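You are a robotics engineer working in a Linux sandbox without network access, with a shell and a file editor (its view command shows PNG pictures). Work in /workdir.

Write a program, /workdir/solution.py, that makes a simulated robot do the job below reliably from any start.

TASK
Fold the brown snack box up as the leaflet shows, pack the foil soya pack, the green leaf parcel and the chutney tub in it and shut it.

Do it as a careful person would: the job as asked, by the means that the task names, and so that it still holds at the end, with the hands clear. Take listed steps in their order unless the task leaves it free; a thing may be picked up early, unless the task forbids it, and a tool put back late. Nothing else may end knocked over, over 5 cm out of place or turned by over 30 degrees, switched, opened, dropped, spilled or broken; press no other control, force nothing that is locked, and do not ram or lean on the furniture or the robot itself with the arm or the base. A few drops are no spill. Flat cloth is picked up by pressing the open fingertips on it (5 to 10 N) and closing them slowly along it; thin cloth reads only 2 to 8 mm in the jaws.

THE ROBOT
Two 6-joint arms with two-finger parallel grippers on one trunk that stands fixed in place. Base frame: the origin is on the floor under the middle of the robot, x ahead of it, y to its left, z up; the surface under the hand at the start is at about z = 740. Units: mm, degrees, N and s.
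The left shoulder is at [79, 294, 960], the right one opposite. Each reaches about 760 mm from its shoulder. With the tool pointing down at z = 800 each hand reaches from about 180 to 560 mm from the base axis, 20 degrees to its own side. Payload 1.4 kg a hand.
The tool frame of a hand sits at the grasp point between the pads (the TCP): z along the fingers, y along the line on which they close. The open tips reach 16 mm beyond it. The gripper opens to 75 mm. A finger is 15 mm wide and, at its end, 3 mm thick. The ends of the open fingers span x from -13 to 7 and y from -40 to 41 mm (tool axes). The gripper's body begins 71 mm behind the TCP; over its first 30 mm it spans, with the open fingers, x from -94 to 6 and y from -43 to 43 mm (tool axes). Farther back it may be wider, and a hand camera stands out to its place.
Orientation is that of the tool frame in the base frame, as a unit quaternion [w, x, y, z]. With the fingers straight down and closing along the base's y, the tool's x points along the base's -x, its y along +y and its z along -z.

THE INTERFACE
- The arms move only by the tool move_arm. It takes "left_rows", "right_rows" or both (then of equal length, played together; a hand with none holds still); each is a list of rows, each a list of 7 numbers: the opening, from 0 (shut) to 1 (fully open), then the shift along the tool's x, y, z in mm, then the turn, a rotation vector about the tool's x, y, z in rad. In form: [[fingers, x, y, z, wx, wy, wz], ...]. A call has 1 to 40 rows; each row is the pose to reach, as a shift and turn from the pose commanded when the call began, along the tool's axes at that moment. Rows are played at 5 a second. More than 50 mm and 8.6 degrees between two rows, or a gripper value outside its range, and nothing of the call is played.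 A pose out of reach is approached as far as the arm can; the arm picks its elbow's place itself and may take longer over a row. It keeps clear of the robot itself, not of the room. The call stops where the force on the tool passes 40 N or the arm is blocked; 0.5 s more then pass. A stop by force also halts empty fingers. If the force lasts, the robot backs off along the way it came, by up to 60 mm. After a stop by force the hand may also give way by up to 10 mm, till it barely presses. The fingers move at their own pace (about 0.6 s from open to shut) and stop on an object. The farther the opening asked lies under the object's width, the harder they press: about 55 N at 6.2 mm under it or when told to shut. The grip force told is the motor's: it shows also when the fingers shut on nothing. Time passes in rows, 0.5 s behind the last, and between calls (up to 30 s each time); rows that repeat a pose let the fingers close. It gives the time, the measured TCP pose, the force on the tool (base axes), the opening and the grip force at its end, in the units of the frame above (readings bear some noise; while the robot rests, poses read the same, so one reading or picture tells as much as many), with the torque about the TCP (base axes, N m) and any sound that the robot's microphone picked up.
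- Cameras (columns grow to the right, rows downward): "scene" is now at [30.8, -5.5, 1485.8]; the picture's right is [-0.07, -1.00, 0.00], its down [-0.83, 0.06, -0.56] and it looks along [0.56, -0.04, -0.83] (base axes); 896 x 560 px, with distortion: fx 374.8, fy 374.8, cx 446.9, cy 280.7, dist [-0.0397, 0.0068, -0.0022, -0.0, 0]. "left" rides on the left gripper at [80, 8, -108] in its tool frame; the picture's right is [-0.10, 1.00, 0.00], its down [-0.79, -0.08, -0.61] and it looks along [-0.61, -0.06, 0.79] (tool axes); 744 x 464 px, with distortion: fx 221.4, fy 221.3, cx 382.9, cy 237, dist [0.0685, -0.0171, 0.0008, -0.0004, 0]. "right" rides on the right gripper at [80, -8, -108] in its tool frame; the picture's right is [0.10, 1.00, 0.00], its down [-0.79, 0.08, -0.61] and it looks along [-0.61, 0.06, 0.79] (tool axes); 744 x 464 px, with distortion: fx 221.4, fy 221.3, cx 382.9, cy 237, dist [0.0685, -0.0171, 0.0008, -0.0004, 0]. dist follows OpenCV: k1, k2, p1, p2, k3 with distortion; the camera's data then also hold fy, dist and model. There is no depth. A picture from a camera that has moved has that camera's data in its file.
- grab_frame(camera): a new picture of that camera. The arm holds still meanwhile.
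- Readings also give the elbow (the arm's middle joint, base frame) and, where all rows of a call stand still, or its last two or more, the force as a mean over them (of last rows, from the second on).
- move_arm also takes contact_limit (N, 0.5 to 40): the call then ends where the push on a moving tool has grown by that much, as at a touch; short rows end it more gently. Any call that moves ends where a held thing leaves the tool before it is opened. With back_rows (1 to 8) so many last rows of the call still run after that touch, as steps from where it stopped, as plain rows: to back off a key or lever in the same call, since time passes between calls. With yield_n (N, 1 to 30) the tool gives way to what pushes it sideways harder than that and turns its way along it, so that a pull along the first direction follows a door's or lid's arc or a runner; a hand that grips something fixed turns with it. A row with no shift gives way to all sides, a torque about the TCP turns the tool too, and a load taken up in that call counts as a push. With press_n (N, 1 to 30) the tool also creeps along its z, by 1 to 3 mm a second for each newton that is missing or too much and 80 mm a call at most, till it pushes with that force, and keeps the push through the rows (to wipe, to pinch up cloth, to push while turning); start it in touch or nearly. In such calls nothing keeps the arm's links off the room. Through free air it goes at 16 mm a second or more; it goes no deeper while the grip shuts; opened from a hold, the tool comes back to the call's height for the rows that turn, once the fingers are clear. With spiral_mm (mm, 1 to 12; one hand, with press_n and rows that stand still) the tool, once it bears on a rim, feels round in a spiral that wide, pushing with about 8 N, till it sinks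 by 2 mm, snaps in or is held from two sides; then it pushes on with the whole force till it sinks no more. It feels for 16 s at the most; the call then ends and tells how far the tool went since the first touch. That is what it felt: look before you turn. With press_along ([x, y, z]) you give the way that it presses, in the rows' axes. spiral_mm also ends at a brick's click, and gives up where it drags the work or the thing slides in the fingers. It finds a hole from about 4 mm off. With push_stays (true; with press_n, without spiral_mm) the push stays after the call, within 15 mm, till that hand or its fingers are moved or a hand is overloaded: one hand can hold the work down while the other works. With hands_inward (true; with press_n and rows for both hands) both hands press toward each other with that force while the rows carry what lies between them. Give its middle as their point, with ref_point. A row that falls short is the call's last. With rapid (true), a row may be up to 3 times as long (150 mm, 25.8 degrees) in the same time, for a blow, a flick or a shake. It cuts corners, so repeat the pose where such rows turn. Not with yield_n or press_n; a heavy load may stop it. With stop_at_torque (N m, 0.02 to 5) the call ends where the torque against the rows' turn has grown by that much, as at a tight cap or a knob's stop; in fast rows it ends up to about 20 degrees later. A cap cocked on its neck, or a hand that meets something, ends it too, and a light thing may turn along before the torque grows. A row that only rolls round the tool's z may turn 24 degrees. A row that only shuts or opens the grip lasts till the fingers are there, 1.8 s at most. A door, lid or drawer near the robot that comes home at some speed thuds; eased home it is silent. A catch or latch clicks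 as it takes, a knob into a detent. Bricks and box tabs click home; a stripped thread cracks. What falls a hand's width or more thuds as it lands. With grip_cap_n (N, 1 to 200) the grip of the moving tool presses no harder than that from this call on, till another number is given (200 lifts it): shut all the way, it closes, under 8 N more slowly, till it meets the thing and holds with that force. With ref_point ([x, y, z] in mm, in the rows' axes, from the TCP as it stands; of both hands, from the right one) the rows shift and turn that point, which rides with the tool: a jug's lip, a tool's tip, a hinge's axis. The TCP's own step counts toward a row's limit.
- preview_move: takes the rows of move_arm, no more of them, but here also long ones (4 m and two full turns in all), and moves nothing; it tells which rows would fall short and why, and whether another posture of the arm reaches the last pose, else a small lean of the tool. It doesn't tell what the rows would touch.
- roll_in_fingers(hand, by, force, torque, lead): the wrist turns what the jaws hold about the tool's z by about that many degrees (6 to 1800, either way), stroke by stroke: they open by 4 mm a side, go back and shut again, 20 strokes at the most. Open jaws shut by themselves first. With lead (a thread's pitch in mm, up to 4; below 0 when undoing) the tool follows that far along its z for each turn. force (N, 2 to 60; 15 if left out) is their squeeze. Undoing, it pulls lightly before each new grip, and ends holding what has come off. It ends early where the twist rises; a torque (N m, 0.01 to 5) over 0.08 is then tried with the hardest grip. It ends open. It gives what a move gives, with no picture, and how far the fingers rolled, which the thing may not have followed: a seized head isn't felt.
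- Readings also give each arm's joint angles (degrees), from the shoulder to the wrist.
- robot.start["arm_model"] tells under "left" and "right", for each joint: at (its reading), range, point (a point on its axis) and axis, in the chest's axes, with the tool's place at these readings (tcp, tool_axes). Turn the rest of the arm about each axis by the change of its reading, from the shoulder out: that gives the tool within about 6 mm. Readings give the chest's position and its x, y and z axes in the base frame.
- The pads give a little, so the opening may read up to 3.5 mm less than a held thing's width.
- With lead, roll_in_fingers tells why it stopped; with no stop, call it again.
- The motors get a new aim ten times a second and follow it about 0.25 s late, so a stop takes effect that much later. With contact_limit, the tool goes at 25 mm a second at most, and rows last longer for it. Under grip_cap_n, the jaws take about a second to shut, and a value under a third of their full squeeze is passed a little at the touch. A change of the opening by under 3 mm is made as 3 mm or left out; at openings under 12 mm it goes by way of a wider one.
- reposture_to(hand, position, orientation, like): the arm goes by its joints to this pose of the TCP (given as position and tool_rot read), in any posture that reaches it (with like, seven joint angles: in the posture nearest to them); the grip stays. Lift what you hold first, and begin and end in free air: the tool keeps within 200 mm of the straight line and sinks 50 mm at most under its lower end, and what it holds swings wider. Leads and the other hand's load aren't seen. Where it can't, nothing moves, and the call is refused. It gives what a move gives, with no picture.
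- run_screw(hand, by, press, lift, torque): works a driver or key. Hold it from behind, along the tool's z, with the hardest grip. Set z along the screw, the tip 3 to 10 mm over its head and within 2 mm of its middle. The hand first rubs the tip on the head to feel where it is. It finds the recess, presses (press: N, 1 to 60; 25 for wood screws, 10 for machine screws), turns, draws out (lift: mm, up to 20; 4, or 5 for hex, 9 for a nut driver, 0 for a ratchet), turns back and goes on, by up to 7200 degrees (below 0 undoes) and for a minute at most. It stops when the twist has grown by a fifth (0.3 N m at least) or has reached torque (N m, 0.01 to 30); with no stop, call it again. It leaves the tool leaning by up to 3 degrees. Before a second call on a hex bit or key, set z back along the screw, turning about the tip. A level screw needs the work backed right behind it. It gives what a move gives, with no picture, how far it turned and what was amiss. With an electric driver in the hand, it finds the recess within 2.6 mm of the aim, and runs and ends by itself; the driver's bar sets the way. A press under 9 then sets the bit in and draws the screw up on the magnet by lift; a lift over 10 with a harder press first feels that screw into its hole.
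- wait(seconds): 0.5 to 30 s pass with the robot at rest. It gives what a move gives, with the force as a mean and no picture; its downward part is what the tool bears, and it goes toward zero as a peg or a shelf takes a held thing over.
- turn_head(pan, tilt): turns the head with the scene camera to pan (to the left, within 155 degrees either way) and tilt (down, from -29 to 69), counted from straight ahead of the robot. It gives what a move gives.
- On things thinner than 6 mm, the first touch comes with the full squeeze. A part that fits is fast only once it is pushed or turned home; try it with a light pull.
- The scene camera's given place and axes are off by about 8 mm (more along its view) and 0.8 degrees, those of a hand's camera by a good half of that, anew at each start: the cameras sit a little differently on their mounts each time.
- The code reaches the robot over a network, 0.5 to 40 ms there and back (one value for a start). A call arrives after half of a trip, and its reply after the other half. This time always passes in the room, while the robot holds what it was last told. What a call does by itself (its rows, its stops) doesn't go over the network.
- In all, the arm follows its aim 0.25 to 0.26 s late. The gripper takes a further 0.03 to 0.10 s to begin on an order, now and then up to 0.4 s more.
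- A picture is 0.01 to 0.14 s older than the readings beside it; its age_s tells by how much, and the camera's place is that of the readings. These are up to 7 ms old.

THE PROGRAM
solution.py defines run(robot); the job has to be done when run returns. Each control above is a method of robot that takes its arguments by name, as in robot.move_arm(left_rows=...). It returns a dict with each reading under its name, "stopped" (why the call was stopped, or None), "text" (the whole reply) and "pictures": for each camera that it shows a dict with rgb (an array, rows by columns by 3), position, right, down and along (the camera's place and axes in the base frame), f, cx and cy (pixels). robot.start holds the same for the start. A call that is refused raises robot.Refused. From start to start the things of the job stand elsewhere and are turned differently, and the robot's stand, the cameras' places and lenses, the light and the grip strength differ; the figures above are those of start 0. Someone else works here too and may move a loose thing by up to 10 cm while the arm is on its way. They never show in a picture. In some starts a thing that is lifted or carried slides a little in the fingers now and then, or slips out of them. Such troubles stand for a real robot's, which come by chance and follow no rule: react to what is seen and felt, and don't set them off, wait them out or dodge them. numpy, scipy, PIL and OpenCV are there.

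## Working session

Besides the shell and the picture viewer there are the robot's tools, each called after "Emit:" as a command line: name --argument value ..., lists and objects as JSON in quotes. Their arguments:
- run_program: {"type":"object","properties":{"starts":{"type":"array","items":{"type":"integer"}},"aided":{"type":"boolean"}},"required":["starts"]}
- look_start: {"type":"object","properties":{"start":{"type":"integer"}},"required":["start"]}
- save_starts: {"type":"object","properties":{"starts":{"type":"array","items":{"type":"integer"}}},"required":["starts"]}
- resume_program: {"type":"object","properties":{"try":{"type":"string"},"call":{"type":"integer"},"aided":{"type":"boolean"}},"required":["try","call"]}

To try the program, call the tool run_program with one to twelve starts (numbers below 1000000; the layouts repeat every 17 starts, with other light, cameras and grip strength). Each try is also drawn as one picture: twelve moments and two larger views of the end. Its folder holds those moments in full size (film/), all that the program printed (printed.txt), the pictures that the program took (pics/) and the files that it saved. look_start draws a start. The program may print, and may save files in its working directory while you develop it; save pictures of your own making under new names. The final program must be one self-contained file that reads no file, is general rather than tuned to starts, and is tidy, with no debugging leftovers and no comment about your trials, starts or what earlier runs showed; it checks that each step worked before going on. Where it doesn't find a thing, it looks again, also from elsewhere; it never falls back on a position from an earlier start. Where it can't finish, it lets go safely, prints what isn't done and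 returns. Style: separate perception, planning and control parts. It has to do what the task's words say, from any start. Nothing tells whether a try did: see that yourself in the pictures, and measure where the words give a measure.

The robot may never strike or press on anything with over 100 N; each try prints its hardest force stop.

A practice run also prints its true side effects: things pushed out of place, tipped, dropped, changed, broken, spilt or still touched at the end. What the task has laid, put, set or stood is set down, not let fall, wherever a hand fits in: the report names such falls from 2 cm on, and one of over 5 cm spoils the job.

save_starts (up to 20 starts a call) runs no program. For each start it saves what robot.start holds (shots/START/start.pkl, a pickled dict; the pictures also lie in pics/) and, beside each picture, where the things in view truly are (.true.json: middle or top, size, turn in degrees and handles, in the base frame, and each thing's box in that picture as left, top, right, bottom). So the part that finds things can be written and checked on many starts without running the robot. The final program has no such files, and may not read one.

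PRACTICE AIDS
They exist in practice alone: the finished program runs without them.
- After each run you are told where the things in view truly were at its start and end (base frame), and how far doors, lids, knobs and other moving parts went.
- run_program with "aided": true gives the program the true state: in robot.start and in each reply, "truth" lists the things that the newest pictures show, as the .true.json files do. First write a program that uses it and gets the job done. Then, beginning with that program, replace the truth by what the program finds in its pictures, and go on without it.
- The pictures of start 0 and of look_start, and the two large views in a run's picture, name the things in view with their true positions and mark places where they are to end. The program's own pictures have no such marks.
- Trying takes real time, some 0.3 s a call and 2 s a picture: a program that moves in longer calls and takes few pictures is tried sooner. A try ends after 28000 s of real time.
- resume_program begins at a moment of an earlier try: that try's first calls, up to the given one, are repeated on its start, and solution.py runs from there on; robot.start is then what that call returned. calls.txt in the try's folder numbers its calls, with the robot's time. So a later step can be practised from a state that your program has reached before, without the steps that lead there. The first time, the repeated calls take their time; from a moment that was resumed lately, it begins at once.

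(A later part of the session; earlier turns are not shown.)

```bash
cd /workdir; cat src/d_manoeuvres.py
```

```text
# ======================================================================================
# Planning: the manoeuvres
#
# Each takes the arms (or a rehearsal), the box as it stands and the settings found by the search.
# Creases spring back by nearly half, so each is bent far past its place and held there for a while.
# ======================================================================================

EITHER_WAY = (90, -90)
PINCHED_CARD, PINCHED_WALL = 2.5, 9.0
ROLLED = {"front wall": 90, "wall top": 82, "inner wall": 98}
DOUBLE_WALL = (*FRONT_STRIP, "left front ear", "right front ear")
WORK_ZONE = Block(on_table(375, -155, 0), (410, 660, 1000))
SLOTS = {SOYA: (-36, 13, 77), LEAF: (43, 13, 103), TUB: (7, -56, 0)}  # u, v and turn in the box


class Grip:
    """A way for a hand to stand across a crease: jaws closing across it, wrist tilted along it."""

    def __init__(self, name, yaw, tilt, along, touching=None):
        self.name, self.yaw, self.tilt, self.along = name, yaw, tilt, along
        self.touching = touching or carried_by([name])
        self.R = rotation(X, tilt) @ attitude(yaw)

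    def aim(self, box, place, angle, opening, force=(0, 0, 0), point=TIP, moment=0.0):
        """An aim in the crease's frame (outward, up), with the jaws' faces parallel to a panel at `angle`."""
        return Aim((place[0], 0, place[1]), rotation(Y, 90 - angle) @ self.R, opening, force, point, -moment * Y,
                   box=box, touching=self.touching).within(box.crease(self.name, self.along))

    def tip(self, offset=0.0):
        """The lowest corner of the fingers' ends, `offset` toward the finger on the box's inside."""
        return np.array([6.0 * np.clip(self.tilt * self.yaw / 450, -1, 1), np.sign(self.yaw) * offset, TIP_LENGTH])

    def face(self, box, name):
        """Maps points of the flat blank on a panel into the crease's frame."""
        return box.crease(self.name, self.along).inverse() @ box.placement(name)

    def pinch(self, box, angle, radius, press=0.0, moment=0.0):
        place = (radius * cos(angle), CARD / 2 + radius * sin(angle))
        aim = self.aim(box.folded({self.name: angle}), place, angle, PINCHED_CARD, moment=moment)
        return aim.but(force=-press * Z, shut=True)


def handle(box, along, tilt=0, height=14):
    """The aim that holds the box by its finished front wall."""
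    return Grip("front wall", -90, tilt, along, DOUBLE_WALL).aim(box, (-3.5, height), 90, PINCHED_WALL).but(shut=True)


def approach(arms, hand, aim):
    arms.reach(hand, aim)
    arms.settle(hand)
    arms.confirm(hand)


def take_hold(arms, box, hand, aim, opening, distance=50):
    ready = aim.opened(opening, box=box)
    approach(arms, hand, ready.backed(distance))
    arms.go(hand, ready, step=12)
    arms.settle(hand, tolerance=2.5)
    arms.grasp(hand, aim.relaxed(), cap=45)


def release(arms, hand, aim, opening=30, distance=55):
    free = aim.opened(opening)
    arms.go(hand, *[aim.relaxed()] * 3, free, hold=2)
    arms.go(hand, free.backed(distance), step=14)


def steady(arms, box, hand, spot, press, lean, swing, roll):
    """Hold the box down with the fingertips on a spot of flat card."""
    heading = SIDE[hand] * (90 + swing)
    aim = Aim(box.pose((*spot, CARD)), attitude(heading + roll, lean, heading), 14, -press * Z, box=box, touching=())
    aim = aim.but(point=TIP - np.clip(aim.R[2] * 12, -1, 1) * [6, aim.opening / 2 + 2, 0])
    approach(arms, hand, aim.lifted(70))
    arms.go(hand, *aim.landing(), step=16)
    return aim


def lift_off(arms, hand, box):
    aim = arms.unloaded(hand).but(box=box)
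    arms.go(hand, aim, aim.lifted(70), step=14)


def drag(arms, box, *, goal, hand=HANDS, across=Near(-60, -125, 0, 0.02), along=Near(-60, -80, 20, 0.05),
         lean=Near(10, 5, 45, 0.1), swing=Near(70, -20, 120, 0.02), roll=(180, 90, -90), percent=Near(100, 30, 100, 0.8)):
    """Draw the flat blank toward a place with the fingertips pressed on it."""
    shift = (goal.p - box.pose.p) * percent / 100
    aim = steady(arms, box, hand, (across, along), 8, lean, swing, roll)
    route = [aim.shifted(share * shift, force=aim.force + 5 * unit(shift), box=box.moved(box.pose.shifted(share * shift)))
             for share in np.linspace(0, 1, 5)]
    arms.go(hand, *route, step=8)
    lift_off(arms, hand, route[-1].box)
    return route[-1].box


def slide(arms, box, *, goal, wall, hand=HANDS, yaw=EITHER_WAY, tilt=Near(0, -45, 45, 0.1),
          along=Near(0, -50, 50, 0.04), angle=Near(91, 60, 100, 0.2), percent=Near(100, 30, 100, 0.8)):
    """Take the box by a raised wall and slide it toward a pose."""
    way = box.pose.step_to(goal) * percent / 100
    stages = [box.moved(box.pose.nudged(share * way)) for share in np.linspace(0, 1, 6)]
    if wall == "front wall":
        route = [handle(stage, 0.6 * along, tilt, height=28) for stage in stages]
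    else:
        in_line = [name for name in carried_by([wall]) if name == wall or box.angles[name] < 45]
        route = [Grip(wall, yaw, tilt, along, in_line).pinch(stage, angle, 26) for stage in stages]
    take_hold(arms, box, hand, route[0], 40 + max(0, min(angle - box.angles[wall], 30)))
    arms.go(hand, *route[1:], step=12, turn=3)
    arms.settle(hand, along=[X, Y], tolerance=3)
    release(arms, hand, arms.unloaded(hand), 40)
    return stages[-1]


def pry(arms, box, *, name, dip=3, squeeze=13, hand=HANDS, yaw=EITHER_WAY, tilt=Near(0, -25, 25, 0.3),
        along=Near(0, -35, 35, 0.1), lean=Near(45, 24, 45, 1.0)):
    """Lift a side by its edge: one fingertip holds the base down and the other pad carries the edge."""
    grip, rest, length = Grip(name, yaw, tilt, along), max(box.angles[name], 0), PANELS[name].length
    inset = min(68 - length * cos(rest), 30)
    stance = 90 - dip if rest < 8 else 87.5  # the outer finger must not ride up on flat card

    def straddling(width, press=17):
        return grip.aim(box, (width / 2 + 1.5 - inset, CARD / 2), stance, width, -press * Z, grip.tip())

    def rise(angle):
        return min(0.9, sin(rest) + inset / length * sin(angle))

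    def leaning(angle):
        width = inset * cos(angle) + length * np.sqrt(1 - rise(angle)**2) - 3
        return grip.aim(box, (-inset, CARD), 90 + angle, width, -29 * Z, grip.tip(width / 2 + 1.5)).but(shut=True)

    approach(arms, hand, straddling(JAW_SPAN).backed(length * sin(rest) + 22))
    arms.go(hand, *straddling(JAW_SPAN).landing(), step=14)
    arms.go(hand, straddling(JAW_SPAN, 28), straddling(inset - 1.5 + length * cos(rest), 28).but(shut=True), hold=3,
            grip_cap_n=squeeze if rest < 8 else 12)
    arms.go(hand, *map(leaning, np.linspace(0, lean, 5)[1:]), turn=4, step=8)
    here = arms.unloaded(hand)
    eased = here.about(grip.tip(here.opening / 2 + 1.5)).but(force=-7 * Z)
    free = eased.opened(JAW_SPAN, point=grip.tip(JAW_SPAN / 2 + 1.5))
    arms.go(hand, eased, free.lifted(4), free.backed(40).lifted(15), step=14)
    return box.folded({name: 90 - acos(rise(lean))})


def crease_over(arms, box, *, name, hand=HANDS, yaw=EITHER_WAY, tilt=Near(0, -25, 25, 0.3),
                along=Near(0, -35, 35, 0.1), lean=Near(41, 30, 45, 1.1)):
    """Bend a raised side far inward: one fingertip stands on the base and the other finger closes toward it."""
    grip = Grip(name, yaw, tilt, along)

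    def stroke(angle, opening, push=0):
        return grip.aim(box, (-46, CARD), 90 + angle, opening, (-push, 0, -27), grip.tip(opening / 2 + 1.5))

    astride = stroke(0, JAW_SPAN).shifted(14 * box.crease(name).R[:, 0])
    approach(arms, hand, astride.backed(68))
    arms.go(hand, astride.backed(24), *stroke(2, JAW_SPAN).landing(), step=14, grip_cap_n=25)
    arms.go(hand, *[stroke(share * lean, JAW_SPAN - 22 * share, 3 * share) for share in np.linspace(0, 1, 8)[1:]],
            *[stroke(lean, opening, min(5, opening / 6)) for opening in (46, 39, 32, 25, 18, 12, 7)])
    arms.wait(18)
    arms.go(hand, stroke(lean, 7).but(force=-12 * Z), *[stroke(lean, opening).lifted(5) for opening in (20, 35, 50, 65)],
            stroke(10, JAW_SPAN).backed(8), stroke(10, JAW_SPAN).backed(70))
    return box.folded({name: 89})


def fold_ear(arms, box, *, name, spot, yaw=EITHER_WAY, tilt=Near(90, 60, 105, 0.15), lead=Near(0, 0, 25, 0.2),
             peak=Near(162, 140, 162, 1.5), lean=Near(25, 5, 45, 0.1), swing=Near(20, -30, 55, 0.03),
             roll=(180, 90, -90)):
    """Pinch an ear from above and turn it far inward, while the other hand holds the box down."""
    hand = "left" if "front" in name else "right"
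    down, rest = -np.sign(box.crease(name).R[2, 1]), box.angles[name]
    grip, start = Grip(name, yaw, down * tilt, -8 * down), rest + lead
    steady(arms, box, OTHER[hand], (0, spot), 12, lean, swing, roll)
    take_hold(arms, box, hand, grip.pinch(box, start, 40), min(JAW_SPAN, 40 + 120 * sin(lead)))
    arms.go(hand, *[grip.pinch(box, start + share * (peak - start), 40, 3, 0.1 * share)
                    for share in np.linspace(0, 1, 8)[1:]])
    arms.wait(15)
    route = [grip.pinch(box, 90 + share * (peak - 90), 40, 3 * share, 0.1 * share) for share in (0.66, 0.33, 0)]
    arms.go(hand, *route)
    release(arms, hand, route[-1])
    lift_off(arms, OTHER[hand], route[-1].box)
    return route[-1].box


def roll_front_wall(arms, box, *, tilt=Near(-32, -42, -15, 0.15), along=Near(42, 25, 50, 0.15),
                    first_tilt=Near(-18, -30, 10, 0.1), side_yaw=EITHER_WAY, side_tilt=Near(15, -30, 45, 0.1),
                    side_along=Near(-20, -55, 30, 0.05), top_yaw=(-26, 26, 154, 206), top_turn=Near(0, -6, 6, 0.05),
                    top_tilt=Near(0, -20, 20, 0.3), top_lean=Near(8, 0, 22, 0.3), top_along=Near(-55, -62, -20, 0.05)):
    """Raise the front wall and roll its inner half over the ears; hold it so while the tabs are pressed home."""
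    lifter = Grip("front wall", -90, first_tilt, 10, DOUBLE_WALL)
    clamp = Grip("front wall", -90, tilt, along, DOUBLE_WALL)
    side = Grip("left side", side_yaw, side_tilt, side_along, ["left side"])
    top = Grip("front wall", top_yaw + top_turn, top_tilt, top_along, DOUBLE_WALL)
    wall, curl = box.angles["front wall"], box.angles["wall top"] + box.angles["inner wall"]
    rolled, holding = box.folded(ROLLED), side.pinch(box, 90, 24, 20, 0.1)

    def pushing(grip, angles, radius, angle, opening, push, pull=0):
        stage = box.folded(dict(zip(FRONT_STRIP, angles)))
        face = grip.face(stage, "inner wall")
        return grip.aim(stage, face((0, INNER_V + radius, 0))[::2], angle, opening, face.R @ [0, pull, push],
                        grip.tip(opening / 2 + 2))

    def shoving(grip, angle, lean, radius, push):
        place = radius * np.array([cos(angle), sin(angle)])
        return grip.aim(box.folded({"front wall": angle}), place, lean, 45, -push * X, grip.tip(-22.5))

    def against_holder(route, **options):
        braced = [holding.but(force=holding.force - 0.6 * aim.force * [1, 1, 0], box=aim.box) for aim in route]
        arms.move({"left": route, "right": braced}, **options)

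    lying = box.corners("inner wall")[:, 2].max() < TABLE_Z + 25
    if curl > 70 and not lying:
        route = [shoving(lifter, wall - 25, 45, 42, 0), shoving(lifter, (wall + 90) / 2, 42, 42, 2),
                 shoving(lifter, 90, 42, 42, 4), shoving(clamp, 90, 65, 42, 4), shoving(clamp, 90, 88, 38, 3)]
    else:
        route = [lifter.aim(box, (distance, 2), 48, 0, point=lifter.tip(-3)) for distance in (124, 92)]
        route += [pushing(lifter, (90 * share, 10, 8), max(28, 40 - 24 * share), 45 + 35 * share, 0, 3)
                  for share in np.linspace(0, 1, 8)[1:]]
        route += [pushing(clamp, *stage) for stage in (
            ((90, 35, 15), 30, 85, 20, 6, 1), ((90, 60, 15), 32, 85, 35, 7, 1), ((88, 85, 20), 34, 85, 70, 8, 1),
            ((88, 90, 45), 36, 88, 65, 11, 5))]
    approach(arms, "left", route[0].lifted(40))
    arms.go("left", route[0], step=12)
    arms.settle("left")
    take_hold(arms, box, "right", holding, 34)
    if lying:  # tip the box, so that a finger fits under the wall
        arms.go("right", side.pinch(box, 90, 24).lifted(34), step=10)
    arms.go("left", route[1], step=8)
    arms.move({"left": [route[2]], "right": [holding.relaxed()]}, step=8)
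    against_holder(route[2:], step=10, grip_cap_n=200)
    squeezing = clamp.aim(rolled, (-3.5, 18), 90, PINCHED_WALL, -4 * Z, clamp.tip()).but(shut=True)
    for opening, reach, height, press in ((45, 28, 20, 12), (30, 24, 18, 8)):
        against_holder([clamp.aim(rolled, (-reach, height), 90, opening, -press * Z, clamp.tip(opening / 2))], hold=2)
    against_holder([squeezing], hold=4)
    arms.loosen("left")  # a hard grip would keep the inner wall from sliding down
    release(arms, "right", arms.unloaded("right"))
    ahead = box.pose.R[:, 1]
    pressing = top.aim(rolled, (-8, 58), 90 + top_lean, 18).shifted(-dot(arms.miss("left"), ahead) * ahead)
    arms.reach("right", pressing.lifted(30))
    arms.go("right", pressing.lifted(10), step=12)
    arms.settle("right")
    arms.go("right", *pressing.but(force=-4 * Z).landing(), hold=2)
    for press in (14, 20, 25, 29, 32, 34):
        if not arms.clicked(2) and arms.miss("right")[2] < 12:
            arms.go("right", pressing.but(force=-press * Z), hold=2)
            if not arms.clicked(2):  # draw the tabs to and fro across their slots
                arms.go("left", squeezing, hold=2)
                arms.loosen("left")
    arms.go("right", pressing, pressing.lifted(50), step=14)
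    release(arms, "left", arms.unloaded("left"), 40)
    return rolled


def raise_back_wall(arms, box, *, tilt=Near(0, -35, 35, 0.1), along=Near(0, -25, 25, 0.1), peak=Near(86, 65, 86, 0.6)):
    """Roll the empty box over onto its back wall and back again: that bends this crease and not the lid's."""
    crease = box.crease("back wall")

    def rolled(angle, load):
        stage = box.moved(turn_about(crease.p, crease.R[:, 1], angle) @ box.pose).folded({"back wall": angle})
        return handle(stage, along, tilt, 20).but(force=-3 * load * sin(angle) * Z, moment=0.3 * load * crease.R[:, 1])

    sprung, angles = box.folded({"back wall": 0.4 * peak}), np.linspace(0, peak, 8)
    take_hold(arms, box, "right", rolled(0, 0), 40, 55)
    arms.go("right", *[rolled(angle, 1) for angle in angles[1:]])
    arms.wait(2)
    arms.go("right", *[rolled(angle, angle / peak) for angle in angles[-2::-1]])
    release(arms, "right", rolled(0, 0).but(box=sprung), 40)
    return sprung


def fold_lid_panel(arms, box, *, name, tilt, along, lead, swing, turn, peak, seconds, yaw=EITHER_WAY,
                   radius=Near(28, 24, 34, 0.5), handle_along=Near(-20, -30, 20, 0.03)):
    """Pinch a wing or the flap and turn it inward. To keep it in reach, the lid swings and the box turns along."""
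    grip, rest = Grip(name, yaw, tilt, along, (name, "lid")), box.angles[name]
    pliant = box.folded({"flap": box.angles["flap"] - 15 * (name != "flap")})

    def stage(share, lift):
        turned = pliant.moved(box.pose @ Pose(R=rotation(Z, share * turn)))
        raised = turned.folded({"back wall": box.angles["back wall"] + lift * swing})
        return grip.pinch(raised, rest + lead + share * (peak - rest - lead), radius, moment=0.2 * lift)

    def follow(route):
        arms.move({"right": route, "left": [handle(aim.box, handle_along).but(force=-4 * Z) for aim in route]})

    kept = (0.56 if name == "flap" else 0.6) * peak
    sprung = stage(max(0, (kept - rest - lead) / max(peak - rest - lead, 1)), 0)
    take_hold(arms, box, "left", handle(box, handle_along), 40, 60)
    arms.go("left", handle(box, handle_along).but(force=-4 * Z))
    take_hold(arms, pliant, "right", stage(0, 0).but(place=grip.pinch(box, rest + lead / 4, radius).place), 48, 38)
    follow([stage(share, share) for share in (0.25, 0.5, 0.75, 1)])
    arms.wait(seconds)
    follow([stage(0.75, 0.75), sprung])
    release(arms, "right", sprung, 30, 42)
    release(arms, "left", arms.unloaded("left"), 40, 60)
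    return box.moved(sprung.box.pose).folded({name: kept})


def shut_lid(arms, box, *, tilt=Near(10, -10, 25, 0.2), along=Near(-15, -40, 10, 0.1), fork_tilt=Near(10, -15, 20, 0.2),
             fork_along=Near(12, -10, 30, 0.15), stop_angle=Near(52, 46, 62, 0.3), stop_tilt=Near(0, -20, 20, 0.1)):
    """The right hand sweeps the lid over; the left takes it by lid and flap and tucks the flap in.

    Meanwhile the other hand's fingertips stand on the table and keep the box from sliding away.
    """
    sweeper = Grip("back wall", 90, tilt, along)
    fork = Grip("back wall", 90, fork_tilt, fork_along, (*LID_PARTS, *DOUBLE_WALL))
    front = Grip("front wall", -90, stop_tilt, -along, DOUBLE_WALL)
    wall, lid, flap = (box.angles[name] for name in ("back wall", "lid", "flap"))
    ahead, behind = (box.moved(box.pose @ Pose(shift * Y)) for shift in (4, 0))  # pushed against each stop

    def sweeping(wall, lid, distance, angle, push=0.0):
        stage = box.folded({"back wall": wall, "lid": lid})
        face = sweeper.face(stage, "lid")
        return sweeper.aim(stage, face((0, LID_V - distance, -2))[::2], angle, 0, face.R @ (push * Z), sweeper.tip())

    def tucking(at, gape, flap, push=0.0, press=1.0, depth=33):
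        stage = at.folded({"back wall": 90, "lid": 90 - gape, "flap": flap})
        on_lid = fork.face(stage, "lid")((0, FLAP_V + 26, 0))[::2]
        span = on_lid - fork.face(stage, "flap")((0, FLAP_V - depth, 0))[::2]
        opening = np.hypot(*span)
        return fork.aim(stage, on_lid, 90 + atan2(span[1], span[0]), opening, (push, 0, -press), fork.tip(-opening / 2))

    steep = max(wall, 66 - lid)
    sweep = [sweeping(steep, lid + 4, 120, 45), sweeping(steep, lid + 4, 75, 45)]
    sweep += [sweeping(angle, lid + 8, 75, 50, 1.2) for angle in np.linspace(steep, 90, 3)[1:]]
    closing = [sweeping(90, angle, 75, 60, 2) for angle in np.linspace(min(lid + 8, 64), 64, 5)[1:]]
    if wall + lid < 60:
        entry = [sweeper.aim(box, (radius, 25), 45, 0, point=sweeper.tip()) for radius in (245, 195)]
        entry += [sweeping(wall, lid, 145, 45), sweeping((wall + steep) / 2, lid + 2, 135, 45)]
    else:
        entry = [sweeping(wall - 25, lid, 130, 45).but(box=box)]
    stop = front.aim(box, (8, 0), stop_angle, 0, -14 * Z, front.tip())
    approach(arms, "left", stop.backed(60))
    arms.go("left", *stop.landing(), step=14)
    approach(arms, "right", entry[0])
    arms.go("right", *entry, *sweep, step=14)
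    arms.wait(15)
    arms.go("right", *closing, step=12)
    if np.linalg.norm(arms.miss("right")) > 22:
        raise Interrupted("the lid is held up")
    arms.go("left", stop.relaxed(), stop.backed(70))
    ready = tucking(ahead, 29, flap - 10, press=0, depth=42)
    arms.reach("left", ready.backed(40))
    arms.settle("left")
    arms.go("left", ready, tucking(ahead, 22, flap - 5, depth=38), step=10)
    held = ahead.folded({"back wall": 90, "lid": 68})
    stop = sweeper.aim(held, (7, 0), 55, 0, -14 * Z, sweeper.tip())
    arms.go("right", closing[-1].backed(25), *[sweeper.aim(held, place, 55, 0, point=sweeper.tip())
                                             for place in ((40, 80), (19, 20))], *stop.landing(), step=14)
    for stage in ((21, 78, 1), (20, 92, 2.5), (18, 108, 4), (13, 106, 4, 3), (9, 100, 3, 4, 22), (5, 95, 1, 4, 11)):
        arms.go("left", tucking(ahead, *stage), step=8, hold=1, grip_cap_n=20)
    shut = behind.folded({"back wall": 90, "lid": 91, "flap": 88})
    arms.go("left", fork.aim(shut, (-139, 55), 90, 24, -8 * Z, fork.tip(-12)), step=8, hold=3)
    lift_off(arms, "left", shut)
    arms.go("right", stop.relaxed(box=shut), stop.backed(70).but(box=shut))
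    return shut


def item_grip(box, item, yaw, lean, opening):
    return Aim((0, 0, 7), attitude(yaw, lean, yaw), opening, box=box, touching=(item.name,)).within(item.foot)


def pick_up(arms, box, *, item, hand, yaw, lean):
    """Take a thing gently across its width, centred on it by the hand's camera."""
    opening = min(JAW_SPAN, item.width + 24)
    approach(arms, hand, item_grip(box, item, yaw, lean, opening).lifted(36))
    aim = item_grip(box, arms.locate(hand, item), yaw, lean, opening)
    arms.go(hand, aim.lifted(24), aim, step=10)
    arms.settle(hand)
    arms.grasp(hand, aim.but(opening=item.width, shut=True), cap=5)


def put_down(arms, box, hand, goal, yaw, lean):
    """Carry what the hand holds to its goal and set it down; or back, if something else was moved meanwhile."""
    height = 78 if box.raised.any() else 34
    origin, end = arms.unloaded(hand), item_grip(box, goal, yaw, lean, goal.width).but(shut=True)
    way = [origin.lifted(height), *plan_swing(hand, origin.lifted(height), end.lifted(height))]
    arms.go(hand, way[0], step=12, hold=1, carrying=True)
    arms.go(hand, *way, carrying=True)
    if arms.moved_things(hand) - {goal.name}:
        arms.go(hand, *way[::-1], carrying=True)
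        end = origin
    arms.settle(hand, carrying=True)
    arms.go(hand, end.lifted(1.5), step=8, carrying=True)
    free = end.opened(goal.width + 7)
    arms.go(hand, free, hold=3)
    arms.go(hand, free.lifted(height + 5), step=12)


def set_aside(arms, box, *, room, item, y, x=(500, 440, 380, 320), x_shift=Near(0, -35, 35, 0.02),
              turn=Near(0, -90, 90, 0.08), hand=HANDS, flip=(0, 180), spin=Near(0, -90, 90, 0),
              lean=Near(0, -48, 48, 0.15)):
    """Move a thing to where it is out of the way and in easy reach of the left hand."""
    goal, yaw = Item(item.name, on_table(x + x_shift, y, turn)), flip + spin * (item.name == TUB)
    others = [thing.distances(goal.outline).min() for name, thing in room.things.items() if name != item.name]
    arms.need(edge=2 - room.table.distances(goal.outline).max(), zone=WORK_ZONE.distances(goal.outline).min() + 10,
              spacing=min(others + [box.distances(goal.outline).min()]) - 10,
              nearness=490 - np.hypot(*(goal.foot.p - arm_root("left"))[:2]))
    pick_up(arms, box, item=item, hand=hand, yaw=yaw, lean=lean)
    put_down(arms, box, hand, goal, yaw, lean)


def rake(arms, box, *, room, item, hand=HANDS, roll=(0, 90, -90), lean=Near(25, 0, 60, 0.25),
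         swing=Near(0, -40, 40, 0.02), veer=Near(0, -80, 80, 0.15), aside=Near(0, -35, 35, 0.2),
         stroke=Near(70, 30, 70, 0.15)):
    """Draw a thing that lies too far away to be grasped toward the left hand's side."""
    way = rotation(Z, veer) @ unit(([380, 300, 0] - item.foot.p) * [1, 1, 0])
    along = item.foot.R[:, 0]
    line = item.pose.p + aside * (item.name != TUB) * along - np.arange(0, 100, 2)[:, None] * way
    behind = line[np.argmax(item.distances(line) > 12)] * [1, 1, 0] + (TABLE_Z + 7) * Z
    heading = atan2(*(arm_root(hand) - behind)[1::-1]) + swing
    start = Aim(behind, attitude(heading + 180 + roll, lean, heading), 24 * (roll == 0), box=box, touching=(item.name,))
    track = np.vstack([item.outline + share * (stroke - 8) * way for share in (0.5, 1)])
    for name, thing in {**room.things, "box": box}.items():
        if name != item.name:
            now = thing.distances(item.outline).min()
            arms.need(**{"raked to " + name: thing.distances(track).min() - min(now - 8, 8)})
    approach(arms, hand, start.lifted(36))
    arms.go(hand, start, start.shifted(stroke * way), start.shifted((stroke - 10) * way).lifted(6), step=7)
    arms.go(hand, start.shifted((stroke - 10) * way).lifted(50))


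def pack(arms, box, *, item, flip=(0, 180), end=(0, 180), spin=Near(0, -90, 90, 0), lean=Near(0, -32, 32, 0.25)):
    u, v, turn = SLOTS[item.name]
    yaw = flip + spin * (item.name == TUB)
    pick_up(arms, box, item=item, hand="left", yaw=yaw, lean=lean)
    put_down(arms, box, "left", Item(item.name, box.pose @ Pose((u, v, CARD), rotation(Z, turn + end - yaw))), yaw, lean)
```

```bash
cd /workdir; cat src/e_control.py; cat src/c_planning.py
```

```text
# ======================================================================================
# Control
# ======================================================================================

def read_pose(reply, hand):
    w, x, y, z = reply[hand + "_tool_rot"]
    return Pose(reply[hand + "_position"], Rotation.from_quat([x, y, z, w]).as_matrix())


class Arm:
    """Turns aims into commands for one soft arm, allowing for its calibration, friction and load."""

    GIVE = np.array([0.06, 0.06, 0.06, 0.1, 0.1, 0.1])  # bending that the motors do not read

    def __init__(self, hand, reply):
        self.hand = hand
        self.command = read_pose(reply, hand)
        self.calibration = ArmCalibration(hand, self.command.inverse() @ Picture(reply["pictures"][hand]).camera)
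        self.friction = np.array([0.2, 0.6, 0.5, 0.35, 0.35, 0.3])  # degrees by which each joint trails
        self.drift, self.trim = np.zeros(6), np.zeros(3)
        self.read(reply)
        self.aim = Aim(self.command(TIP), self.command.R, self.width)

    def read(self, reply):
        self.q = arm_joints(self.hand, read_pose(reply, self.hand))[0]
        self.width, self.squeeze = float(reply[self.hand + "_gripper_width"]), float(reply[self.hand + "_grip_force"])

    @property
    def strain(self):
        """How far each joint is held back from its command by something other than friction."""
        strain = arm_joints(self.hand, self.command)[0] - self.q
        return strain - np.clip(strain, -self.friction, self.friction)

    @property
    def pose(self):
        return self.calibration.true_pose(self.q - self.GIVE * self.strain)

    def commands(self, path):
        """The poses and openings to command so that the tool follows a path of aims."""
        commands, before = [], self.calibration.joints_for(self.aim.tool)
        for aim in path:
            q = self.calibration.joints_for(aim.tool)
            self.drift = np.clip(self.drift + (q - before) / 0.3, -1, 1)
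            strain = load_strain(self.hand, q, aim.point, aim.force, aim.moment)
            ahead = q + strain * (1 + self.GIVE) + self.drift * self.friction
            pose = arm_chain(self.hand, np.clip(ahead, *JOINT_RANGE.T))[0]
            commands.append((pose.shifted(self.trim), 0.0 if aim.shut else aim.opening))
            before, self.aim = q, aim
        return commands

    def rows(self, commands):
        steps = [(opening, self.command.step_to(pose)) for pose, opening in commands]
        self.command = commands[-1][0]
        return [[float(np.clip(opening / JAW_SPAN, 0, 1)), *step[:3].tolist(), *np.radians(step[3:]).tolist()]
                for opening, step in steps]

    def miss(self):
        """The shift that would bring the aimed point of the tool to its place."""
        return self.aim.place - self.pose(self.aim.point)

    def unloaded(self):
        """The aim that leaves the tool where it is, exerting nothing."""
        self.aim, self.trim = self.aim.shifted(self.trim), np.zeros(3)
        return self.aim.relaxed(place=self.pose(self.aim.point), R=self.pose.R,
                                opening=self.width if self.aim.shut else self.aim.opening)

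    def rest_where_it_is(self):
        self.aim, self.drift = self.unloaded(), np.zeros(6)

    def learn_friction(self):
        """After a move through free air, the joints trail by their friction alone."""
        trail = arm_joints(self.hand, self.command)[0] - self.q
        self.friction = np.clip(self.friction + 0.15 * self.drift * (trail - self.drift * self.friction), 0.1, 1.5)


class Arms:
    """Moves both arms through aims. It offers a manoeuvre the same methods as a rehearsal does."""

    def __init__(self, robot):
        self.robot = robot
        self.arm = {hand: Arm(hand, robot.start) for hand in HANDS}
        self.room = Room({hand: arm.calibration for hand, arm in self.arm.items()})
        self.head_error = Pose()
        self.landmarks, self.suspects = {}, set()
        self.clicks = 0
        self.slack = set()  # the hands whose load a stop has taken off

    def __getitem__(self, hand):
        return self.arm[hand]

    def note(self, reply):
        """Take in a reply. Gives the reason why the call ended early, if it did."""
        trouble = reply.get("stopped") or "; ".join(f"{key}: {reply[key]}" for key in reply if "out of reach" in key)
        for hand, arm in self.arm.items():
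            arm.read(reply)
            if trouble:
                arm.command = read_pose(reply, hand)
                self.slack.add(hand)
        self.clicks += str(reply.get("heard")).count("click")
        return trouble

    def picture(self, camera):
        data = self.robot.grab_frame(camera=camera)["pictures"][camera]
        if camera in HANDS:
            return Picture(data, self[camera].calibration.camera(self[camera].q))
        picture = Picture(data)
        picture.camera = picture.camera @ self.head_error
        self.room.hide_robot(picture, {hand: arm.aim for hand, arm in self.arm.items()})
        return picture

    def jump(self, hand, aim):
        """Go by the joints through free air; this also sets the command anew."""
        arm = self[hand]
        pose = arm_chain(hand, arm.calibration.joints_for(aim.tool))[0]
        x, y, z, w = Rotation.from_matrix(pose.R).as_quat().tolist()
        self.note(self.robot.reposture_to(hand=hand, position=pose.p.tolist(), orientation=[w, x, y, z]))
        arm.command, arm.aim, arm.trim = pose, aim, np.zeros(3)

    def play(self, paths, carrying=False, **options):
        """Play paths of aims. After a stop that does no harm, the rest follows."""
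        todo = [dict(zip(paths, step)) for step in zip(*(self[hand].commands(path) for hand, path in paths.items()))]
        at_work = all(path[-1].shut or path[-1].force.any() for path in paths.values())
        interruptions = 0
        while todo:
            todo = self.in_short_rows(todo)
            rows = {hand + "_rows": self[hand].rows([step[hand] for step in todo[:40]]) for hand in todo[0]}
            idle = {hand: (arm.command, 0.0 if arm.aim.shut else arm.aim.opening)
                    for hand, arm in self.arm.items() if hand not in todo[0] and arm.aim is not PARKING[hand]}
            trouble = self.note(self.robot.move_arm(**rows, **options))
            if not trouble:
                todo = todo[40:]
                continue
            interruptions += 1
            row, short = re.search(r"row (\d+)", trouble), re.search(r"short by ([\d.]+) mm", trouble)
            played = min(int(row[1]) if row else 40, len(todo))
            shifted = "left the tool" in trouble and not carrying
            strained = "blocked" in trouble and at_work and not carrying and played == min(40, len(todo))
            if interruptions > 8 or not (shifted or strained or short and float(short[1]) <= 8):
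                for arm in self.arm.values():
                    arm.rest_where_it_is()
                raise Interrupted(trouble)
            todo = [{**idle, **step} for step in todo[played - shifted:]] or [idle] * len(idle)

    def in_short_rows(self, steps):
        """Steps (a pose and an opening for each hand), split where one is too long or takes up a load again."""
        rows, before = [], {hand: (self[hand].command, None) for hand in steps[0]}
        for step in steps:
            ways = {hand: before[hand][0].step_to(pose) for hand, (pose, _) in step.items()}
            parts = 1 + int(max(max(np.linalg.norm(w[:3]) / 47, np.linalg.norm(w[3:]) / 8.2) for w in ways.values()))
            ease = 3 if self.slack & set(step) else 1
            rows += [{hand: (before[hand][0].nudged(share * ways[hand]), step[hand][1]) for hand in step}
                     for share in np.linspace(0, 1, ease * parts + 1)[1:]**ease]
            before, self.slack = step, self.slack - set(step)
        return rows

    def move(self, routes, step=25.0, turn=6.0, hold=0, **options):
        """Lead each hand through its list of aims; the hands reach their n-th aims together."""
        paths = {hand: [self[hand].aim] for hand in routes}
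        for leg in zip(*routes.values()):
            pairs = [(paths[hand][-1], aim) for hand, aim in zip(routes, leg)]
            count = 1
            for start, end in pairs:
                change = start.tool.step_to(end.tool)
                load = np.linalg.norm((end.force - start.force) / [2.5, 2.5, 6])
                count = max(count, np.linalg.norm(change[:3]) / step + load, np.linalg.norm(change[3:]) / turn + load)
            count = int(np.ceil(count))
            for path, (start, end) in zip(paths.values(), pairs):
                path += [start.toward(end, (k + 1) / count) for k in range(count)]
        self.play({hand: path[1:] + path[-1:] * hold for hand, path in paths.items()}, **options)

    def go(self, hand, *aims, **options):
        self.move({hand: aims}, **options)

    def settle(self, hand, along=(X, Y, Z), tolerance=1.5, carrying=False):
        """Work off what is left between the aim and the true place, unless something is in the way."""
        arm, along, trim = self[hand], np.array(along), self[hand].trim
        for _ in range(5):
            if np.abs(along @ arm.miss()).max() < tolerance:
                return
            arm.trim = np.clip(arm.trim + 0.7 * along @ arm.miss() @ along, -12, 12)
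            self.play({hand: [arm.aim]}, carrying)
        if np.abs(along @ arm.miss()).max() > 2 * tolerance:
            arm.trim = (arm.trim + trim) / 2

    def reach(self, hand, aim):
        """Set the jaws and go to an aim through free air."""
        arm = self[hand]
        if arm.aim.shut or abs(arm.aim.opening - aim.opening) > 2:
            self.go(hand, arm.aim.about(TIP).opened(aim.opening), grip_cap_n=200)
        arm.aim, arm.trim = arm.aim.shifted(arm.trim), np.zeros(3)
        self.play({hand: plan_transit(self.room, hand, arm.aim, aim, self[OTHER[hand]].aim)})

    def grasp(self, hand, aim, cap):
        self.go(hand, aim, hold=6, grip_cap_n=cap)
        if not max(0.8, aim.opening - 8) < self[hand].width < aim.opening + 8:
            raise Interrupted(f"the {hand} hand missed its grasp")

    def loosen(self, hand):
        """Open the jaws just so far that they no longer squeeze what they hold."""
        arm = self[hand]
        for opening in arm.width + np.array([1.3, 1.7, 2.1, 2.6]):
            if arm.squeeze > 12:
                self.go(hand, arm.aim.but(opening=opening, shut=False), hold=8)

    def unloaded(self, hand):
        return self[hand].unloaded()

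    def miss(self, hand):
        return self[hand].miss()

    def wait(self, seconds):
        self.note(self.robot.wait(seconds=seconds))

    def clicked(self, times):
        return self.clicks >= times

    def need(self, **_):
        """What a manoeuvre needs has been seen to in its rehearsal."""

    def watch(self, landmarks):
        """Note the points that tell whether things have moved. After a false alarm, a thing is let off once."""
        unmoved = {name for name in self.suspects & set(landmarks)
                   if np.linalg.norm(landmarks[name].mean(0) - self.landmarks[name].mean(0)) < 5}
        self.landmarks, self.suspects = {name: landmarks[name] for name in set(landmarks) - unmoved}, set()

    def moved_things(self, hand):
        """The names of the things in whose places this hand's camera or the head's sees the bare table."""
        self.suspects = set()
        for picture in (self.picture(hand), self.picture("scene")):
            for name, points in self.landmarks.items():
                seen_from_above = unit(picture.camera.p - points)[:, 2] > 0.45
                if picture.shows("bare table", points)[seen_from_above].sum() >= 4:
                    self.suspects.add(name)
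        return self.suspects

    def confirm(self, hand):
        """Make sure that nothing was moved while the hand was on its way."""
        if self.moved_things(hand):
            raise Interrupted(f"the {min(self.suspects)} has moved")

    def locate(self, hand, item):
        """A thing's place as the camera of the hand above it sees it."""
        seen = find_items(self.picture(hand), self.room.table).get(item.name)
        if not seen:
            return item
        step = item.foot.step_to(seen.foot)
        if np.hypot(*step[:2]) > 16 or abs(wrap(step[5], 180)) > 14:
            raise Interrupted(f"the {item.name} has moved")
        return Item(item.name, item.foot.nudged([*step[:2], 0, 0, 0, wrap(step[5], 180)]))

    def back_out(self):
        """Take all load off, let go and draw both hands back from where they are."""
        for hand, arm in self.arm.items():
            if arm.aim.touching is not None:
                with suppress(Interrupted):
                    self.go(hand, arm.unloaded())
        for hand, arm in self.arm.items():
            for way in (-arm.pose.R[:, 2], Z, unit(Z + SIDE[hand] * Y)):
                with suppress(Interrupted):
                    if arm.aim.touching is not None:
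                        free = arm.unloaded().opened(min(JAW_SPAN, arm.width + 22))
                        self.go(hand, free, hold=2, grip_cap_n=40)
                        self.go(hand, free.shifted(60 * way + 15 * Z, touching=None), step=12)

    def park(self):
        away = [hand for hand in HANDS if self[hand].aim is not PARKING[hand]]
        for hand in sorted(away, key=lambda hand: -SIDE[hand] * self[hand].aim.place[1]):
            try:
                self.reach(hand, PARKING[hand])
            except Interrupted:
                self.go(hand, self.unloaded(hand).lifted(50), step=12)
                self.reach(hand, PARKING[hand])
            self.jump(hand, PARKING[hand])


# ======================================================================================
# Planning: aims, free space, and the search for a way to carry out a manoeuvre
# ======================================================================================

FINGERS_DOWN = np.diag([-1.0, 1.0, -1.0])
TIP = np.array([0.0, 0.0, TIP_LENGTH])


def attitude(yaw, lean=0.0, toward=0.0):
    """Fingers down, turned by yaw, with the wrist leaning toward a compass direction.

    At yaw 0 the jaws close along y, the camera is on the -x side and the gripper's body on +x.
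    """
    return rotation([-sin(toward), cos(toward), 0], lean) @ rotation(Z, yaw) @ FINGERS_DOWN


class Aim:
    """Where a point of the tool is to be, how the tool stands, its opening and what it exerts there.

    With `shut` the jaws squeeze what fills that opening. `box` is the box as it should be by then.
    With `touching` the fingers may be on the table, on flat card and on the panels and things named.
    """

    def __init__(self, place, R, opening=0.0, force=(0, 0, 0), point=TIP, moment=(0, 0, 0), shut=False, box=None,
                 touching=None):
        self.place, self.R, self.opening = np.asarray(place, float), R, opening
        self.force, self.point, self.moment = np.array([force, point, moment], float)
< truncated lines 305-365 >
...4], [0, 2, -4, 5], 3), ball_row([-1, 4, -14, 7], [-9, 17, -58, 16], 4),
                          ball_row([-11, 2, 3, 3], [-19, 3, -8, 4], 2), [[-42, 16, -58, 15]],
                          ball_row([-27, 4, -20, 6], [-75, 12, -60, 14], 4)])
BODY_BALLS = np.vstack([[[x, y, -86, 19] for x in (-12, -44, -76) for y in (-26, 0, 26)],
                        ball_row([-44, 0, -120, 34], [-44, 0, -180, 34], 3),
                        ball_row([0, 0, -125, 10], [70, 0, -120, 10], 4), [[88, 0, -118, 27]]])
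HAND_BALLS = np.vstack([FINGER_BALLS, FINGER_BALLS * [1, -1, 1, 1], BODY_BALLS])
RADII = np.r_[HAND_BALLS[:, 3], np.linspace(42, 36, 3), np.linspace(76, 42, 6), np.linspace(48, 68, 5)]
IS_FINGER = np.arange(len(RADII)) < 2 * len(FINGER_BALLS)
BELOW_ELBOW = np.arange(len(RADII)) < len(RADII) - 5
JAW_TRAVEL = (np.sign(HAND_BALLS[:, 1]) * IS_FINGER[:len(HAND_BALLS)] / 2)[:, None] * Y


def arm_balls(hand, tools, openings):
    """For a stack of tool poses, the centres of balls that cover fingers, gripper, camera and arm."""
    local = HAND_BALLS[:, :3] + openings[:, None, None] * JAW_TRAVEL
    _, points, axes = arm_chain(hand, arm_joints(hand, tools)[0])
    _, shoulder, elbow, knuckle, wrist, _ = points.swapaxes(0, 1)
    hump = elbow + 30 * unit(np.cross(knuckle - elbow, axes[:, 1]))
    motor = knuckle + 0.84 * (wrist - knuckle) + 68 * unit(np.cross(wrist - knuckle, axes[:, 1]))
    return np.hstack([local @ tools.R.swapaxes(1, 2) + tools.p[:, None], ball_row(knuckle, motor, 3),
                      ball_row(hump, knuckle, 6), ball_row(shoulder, elbow, 5)])


def gaps_between(first, second):
    """The least distances between two stacks of arms."""
    squares = dot(first, first) + dot(second, second).swapaxes(1, 2) - 2 * first @ second.swapaxes(1, 2)
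    return np.min(np.sqrt(np.abs(squares)) - RADII - RADII[:, None], axis=(1, 2))


class Room:
    """What the arms and the box have to keep clear of. Gaps are in mm beyond a safe distance."""

    STAND = Block(Pose((-50, 0, 449)), (400, 1400, 898))

    def __init__(self, calibrations):
        self.calibrations = calibrations
        self.table = self.box = None
        self.things = {}

    def without(self, names):
        room = copy(self)
        room.things = {name: thing for name, thing in self.things.items() if name not in names}
        return room

    def hide_robot(self, picture, aims):
        """Mark the parts of the head's picture that the arms and their stand cover."""
        for hand, aim in aims.items():
            picture.hide(arm_balls(hand, tool_poses([aim]), stacked([aim], "opening"))[0], RADII)
        front, _, top = self.STAND.pose(self.STAND.size / 2)
        picture.hide(list(product(front - np.array([15, 60, 105]), range(-500, 501, 20), [top])), 32)

    def gaps(self, hand, aims, other_aims):
        """By kind of obstacle, the gap at each of a hand's aims while the other hand is at its own."""
        tools, openings, other = tool_poses(aims), stacked(aims, "opening"), OTHER[hand]
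        q, margin = self.calibrations[hand].unbent_joints(tools)
        margin = np.minimum(margin, arm_joints(hand, tools)[1])
        strain = load_strain(hand, q, *(stacked(aims, field) for field in ("point", "force", "moment")))
        commands = arm_chain(hand, q + 1.1 * strain)[0]
        balls, commanded = arm_balls(hand, tools, openings), arm_balls(hand, commands, openings)
        at_work = np.array([aim.touching is not None for aim in aims])[:, None] & IS_FINGER
        on_table_top = (stacked(aims, "force")[:, 2] < 0) & (stacked(aims, "place")[:, 2] < TABLE_Z + 2 * CARD)

        def least(name, distances):
            spared = np.array([name in (aim.touching or ()) for aim in aims])[:, None]
            return np.where(at_work, np.where(spared, np.inf, 3 * (distances - RADII) + 8), distances - RADII).min(1)

        gaps = {"reach": np.minimum(2 * (margin - 4), 3 * arm_joints(hand, commands)[1]),
                "stand": (self.STAND.distances([balls, commanded]) - RADII)[..., BELOW_ELBOW].min((0, 2)) - 16,
                "table": np.where(at_work, np.inf, balls[..., 2] - RADII - TABLE_Z - CARD).min(1),
                "table's edge": np.where(on_table_top, -self.table.distances(stacked(aims, "place")) - 10, np.inf),
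                "other arm": gaps_between(
                    commanded, arm_balls(other, tool_poses(other_aims), stacked(other_aims, "opening"))) - 20}
        gaps.update({name: least(name, thing.distances(balls)) for name, thing in self.things.items()})
        boxes = np.array([aim.box or self.box for aim in aims])
        distances = np.full((len(PANELS), *at_work.shape), np.inf)
        for box in set(boxes):
            found = box.distances(balls[boxes == box].reshape(-1, 3)).reshape(len(PANELS), -1, len(RADII))
            distances[:, boxes == box] = np.where(box.raised[:, None, None], found, np.inf)
        return {**gaps, **{name: least(name, found) for name, found in zip(PANELS, distances)}}

    def clearances(self, hand, aims, other_aim):
        return np.min(list(self.gaps(hand, aims, [other_aim]).values()), 0)

    def box_gaps(self, boxes):
        """The gaps of the box itself. Where it is too near to something already, it may stay as near."""
        boxes = [self.box, *boxes]
        rims = np.array([COARSE_RIM.of(box)[0] for box in boxes])
        gaps = {name: thing.distances(rims).min(1) - 4 for name, thing in {**self.things, "stand": self.STAND}.items()}
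        gaps["table's edge"] = 15 - self.table.distances([box.corners("base") for box in boxes]).max(1)
        return {"box and " + name: np.where(gap > gap[0] - 1, np.inf, gap - min(gap[0], 0)) for name, gap in gaps.items()}


def plan_swing(hand, start, end):
    """A path on which all joints turn evenly, lifted where it would sag below a straight line."""
    first, last = arm_joints(hand, start.tool)[0], arm_joints(hand, end.tool)[0]
    count = 2 + int(np.max(np.abs(last - first) / [5, 5, 6, 8, 8, 8]))
    shares = np.arange(1, count) / count
    tools = arm_chain(hand, first + shares[:, None] * (last - first))[0]
    tools.p[:, 2] = np.maximum(tools.p[:, 2], (1 - shares) * start.tool.p[2] + shares * end.tool.p[2])
    return [end.relaxed(place=p + R @ TIP, R=R, point=TIP) for p, R in zip(tools.p, tools.R)] + [end]


def plan_transit(room, hand, start, end, other_aim):
    """A free path between two aims: direct, or by way of poses that are higher up or farther out."""
    def clearance(aims):
        return room.clearances(hand, [aim.relaxed(touching=None, box=end.box) for aim in aims], other_aim).min()

    needed = min(clearance([start, end]), 15) - 8
    direct = plan_swing(hand, start, end)
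    generator, best = np.random.default_rng(0), (clearance(direct), direct)
    for attempt in range(1, 200):
        if best[0] >= needed:
            break
        spread = min(1.0, 0.3 + attempt / 30)
        ways = [direct[len(direct) // 2]] if attempt % 2 else [start.relaxed(opening=end.opening), end]
        ways = [way.shifted(spread * generator.uniform([-60, -90, 0], [110, 90, 130]),
                            R=rotation(Y, -spread * generator.uniform(0, 30)) @ way.R) for way in ways]
        path = [aim for a, b in zip([start] + ways, ways + [end]) for aim in plan_swing(hand, a, b)]
        best = max(best, (clearance(path), path), key=lambda option: option[0])
    if best[0] < min(needed, 0) - 6:
        raise Failed(f"there is no free way for the {hand} hand")
    return best[1]


def plan_views(room, hand, count):
    """Varied poses from which a hand's camera sees much of the flat blank's outline."""
    outline, middle = room.box.pose(outline_samples(12.0)[0]), room.box.pose([0, -40, 0])
    generator, views = np.random.default_rng(0), []
    for _ in range(4000):
        place = generator.uniform([250, -330, 810], [580, 330, 900])
        aim = Aim(place, attitude(*generator.uniform([-170, 0, 0], [170, 50, 360])), JAW_SPAN)
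        sight = unit(aim.tool.inverse()(outline) - [80, 0, -108])
        seen = (sight @ [-0.61, 0, 0.79] > 0.62) & (sight @ [0.79, 0, 0.61] > -0.1) & (sight[:, 0] < 0.08)
        if seen.mean() > 0.5 and np.linalg.norm(place - middle) < 340 + max(0, -SIDE[hand] * middle[1] - 150):
            views.append(aim)
    joints, margins = arm_joints(hand, tool_poses(views))
    usable = np.flatnonzero((margins > 12) & (room.clearances(hand, views, PARKING[OTHER[hand]]) > 25))
    chosen, weighted = list(usable[:1]), joints * [3, 1, 1, 1, 1.5, 0.5]
    while len(chosen) < min(count, len(usable)):
        chosen.append(usable[np.linalg.norm(weighted[usable, None] - weighted[chosen], axis=2).min(1).argmax()])
    return [views[index] for index in sorted(chosen, key=lambda index: -joints[index, 5])]


class Rehearsal:
    """Stands in for the arms while a manoeuvre is thought through, and notes where they would go."""

    def __init__(self):
        self.aims, self.visits, self.needs = dict(PARKING), {hand: [] for hand in HANDS}, {}

    def move(self, routes, **_):
        for leg in zip(*routes.values()):
            self.aims.update(zip(routes, leg))
            for hand in routes:
                self.visits[hand].append((self.aims[hand], self.aims[OTHER[hand]]))

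    def go(self, hand, *aims, **_):
        self.move({hand: aims})

    def unloaded(self, hand):
        return self.aims[hand].relaxed()

    def miss(self, _):
        return np.zeros(3)

    def moved_things(self, _):
        return set()

    def locate(self, _, item):
        return item

    def need(self, **gaps):
        self.needs.update(gaps)

    def ignore(self, *_, **__):
        """What does not lead a hand anywhere plays no part in a rehearsal."""

    reach = grasp = go
    settle = loosen = wait = confirm = clicked = ignore

    def least_gaps(self, room):
        found = [room.gaps(hand, *zip(*visits)) for hand, visits in self.visits.items() if visits]
        found.append(room.box_gaps({aim.box or room.box for visits in self.visits.values() for aim, _ in visits}))
        least = {}
        for name, gap in [entry for gaps in [*found, self.needs] for entry in gaps.items()]:
            least[name] = min(least.get(name, np.inf), np.min(gap))
        return least


class Near:
    """A setting that may stray from its best value, within a range and at a cost for each unit."""

    def __init__(self, best, low, high, cost):
        self.best, self.low, self.high, self.span, self.cost = best, low, high, high - low, cost

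    def nearest(self, value):
        return float(np.clip(round(value), self.low, self.high))


class Plan:
    """A manoeuvre with all its settings, rated by their cost and by the room that it leaves."""

    AMPLE_GAP = 12.0

    def __init__(self, room, manoeuvre, settings, cost):
        self.manoeuvre, self.settings, self.box = manoeuvre, settings, room.box
        if "box_x" in settings:
            self.box = room.box.moved(on_table(settings["box_x"], settings["box_y"], settings["box_yaw"]))
        rehearsal = Rehearsal()
        self.outcome = self.run(rehearsal) or self.box
        self.gaps = rehearsal.least_gaps(room)
        self.clearance = min(self.gaps.values())
        self.penalty = cost + sum(0.6 * max(0, self.AMPLE_GAP - gap) + 4 * max(0, -gap) for gap in self.gaps.values())

    def run(self, arms):
        """Gives the box as the manoeuvre should leave it, or None if that is as before."""
        settings = {name: value for name, value in self.settings.items() if not name.startswith("box_")}
        return self.manoeuvre(arms, self.box, **settings)

    def __lt__(self, other):
        return self.penalty < other.penalty


def station(x, y, yaw):
    """Options that leave it to the search where the box is to stand."""
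    return {"box_x": Near(x, 300, 470, 0.03), "box_y": Near(y, -150, 70, 0.03), "box_yaw": Near(yaw, -45, 45, 0.08)}


class Search:
    """Searches a manoeuvre's settings: each option is a fixed value, a tuple of alternatives or a `Near`."""

    def __init__(self, room, manoeuvre, options):
        self.room, self.manoeuvre = room, manoeuvre
        self.ranges = {name: option for name, option in options.items() if isinstance(option, Near)}
        self.choices = {name: option if isinstance(option, tuple) else [getattr(option, "best", option)]
                        for name, option in options.items()}
        self.generator = np.random.default_rng(0)

    def rated(self, settings):
        cost = sum(near.cost * abs(settings[name] - near.best) for name, near in self.ranges.items())
        return Plan(self.room, self.manoeuvre, settings, cost)

    def first_plans(self):
        return [self.rated(dict(zip(self.choices, values))) for values in product(*self.choices.values())]

    def changed(self, plan, values):
        return self.rated({**plan.settings, **{name: self.ranges[name].nearest(value) for name, value in values}})

    def improved(self, plan, effort, spread):
        """Vary a few settings at a time and keep what is better."""
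        for _ in range(effort * len(self.ranges)):
            names = self.generator.permutation(list(self.ranges))[:self.generator.integers(1, 5)]
            values = [self.generator.normal(plan.settings[name], spread * self.ranges[name].span) for name in names]
            plan = min(plan, self.changed(plan, zip(names, values)))
        return plan

    def evolved(self, plan):
        """Vary all settings together, each round in the ways that did best before. Slow, but finds narrow gaps."""
        middle = np.array([plan.settings[name] for name in self.ranges], float)
        scatter = np.diag([(near.span / 4)**2 for near in self.ranges.values()])
        for _ in range(70):
            draws = self.generator.multivariate_normal(middle, scatter, 20)
            best = sorted(self.changed(plan, zip(self.ranges, values)) for values in draws)[:5]
            steps = np.array([[other.settings[name] for name in self.ranges] for other in best]) - middle
            middle, scatter = middle + steps.mean(0), 0.8 * scatter + 0.25 * steps.T @ steps / len(steps)
            plan = min(plan, best[0])
        return plan


def find_plan(room, manoeuvre, like=None, /, **options):
    """The best way found to carry out a manoeuvre. The settings of a plan `like` it are tried as well."""
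    search = Search(room, manoeuvre, {**(manoeuvre.__kwdefaults__ or {}), **options})
    plans = search.first_plans()
    if like:
        plans.append(search.rated({name: like.settings[name] for name in search.choices}))
    for count, effort, spread in ((8, 2, 0.4), (3, 6, 0.25), (1, 12, 0.12), (1, 6, 0.04)):
        plans.sort()
        if plans[0].penalty > 2:
            plans[:count] = [search.improved(plan, effort, spread) for plan in plans[:count]]
    for plan in sorted(plans)[:4]:
        if "box_x" in options and min(plans).clearance < -2:
            plans.append(search.evolved(plan))
    return min(plans)
```

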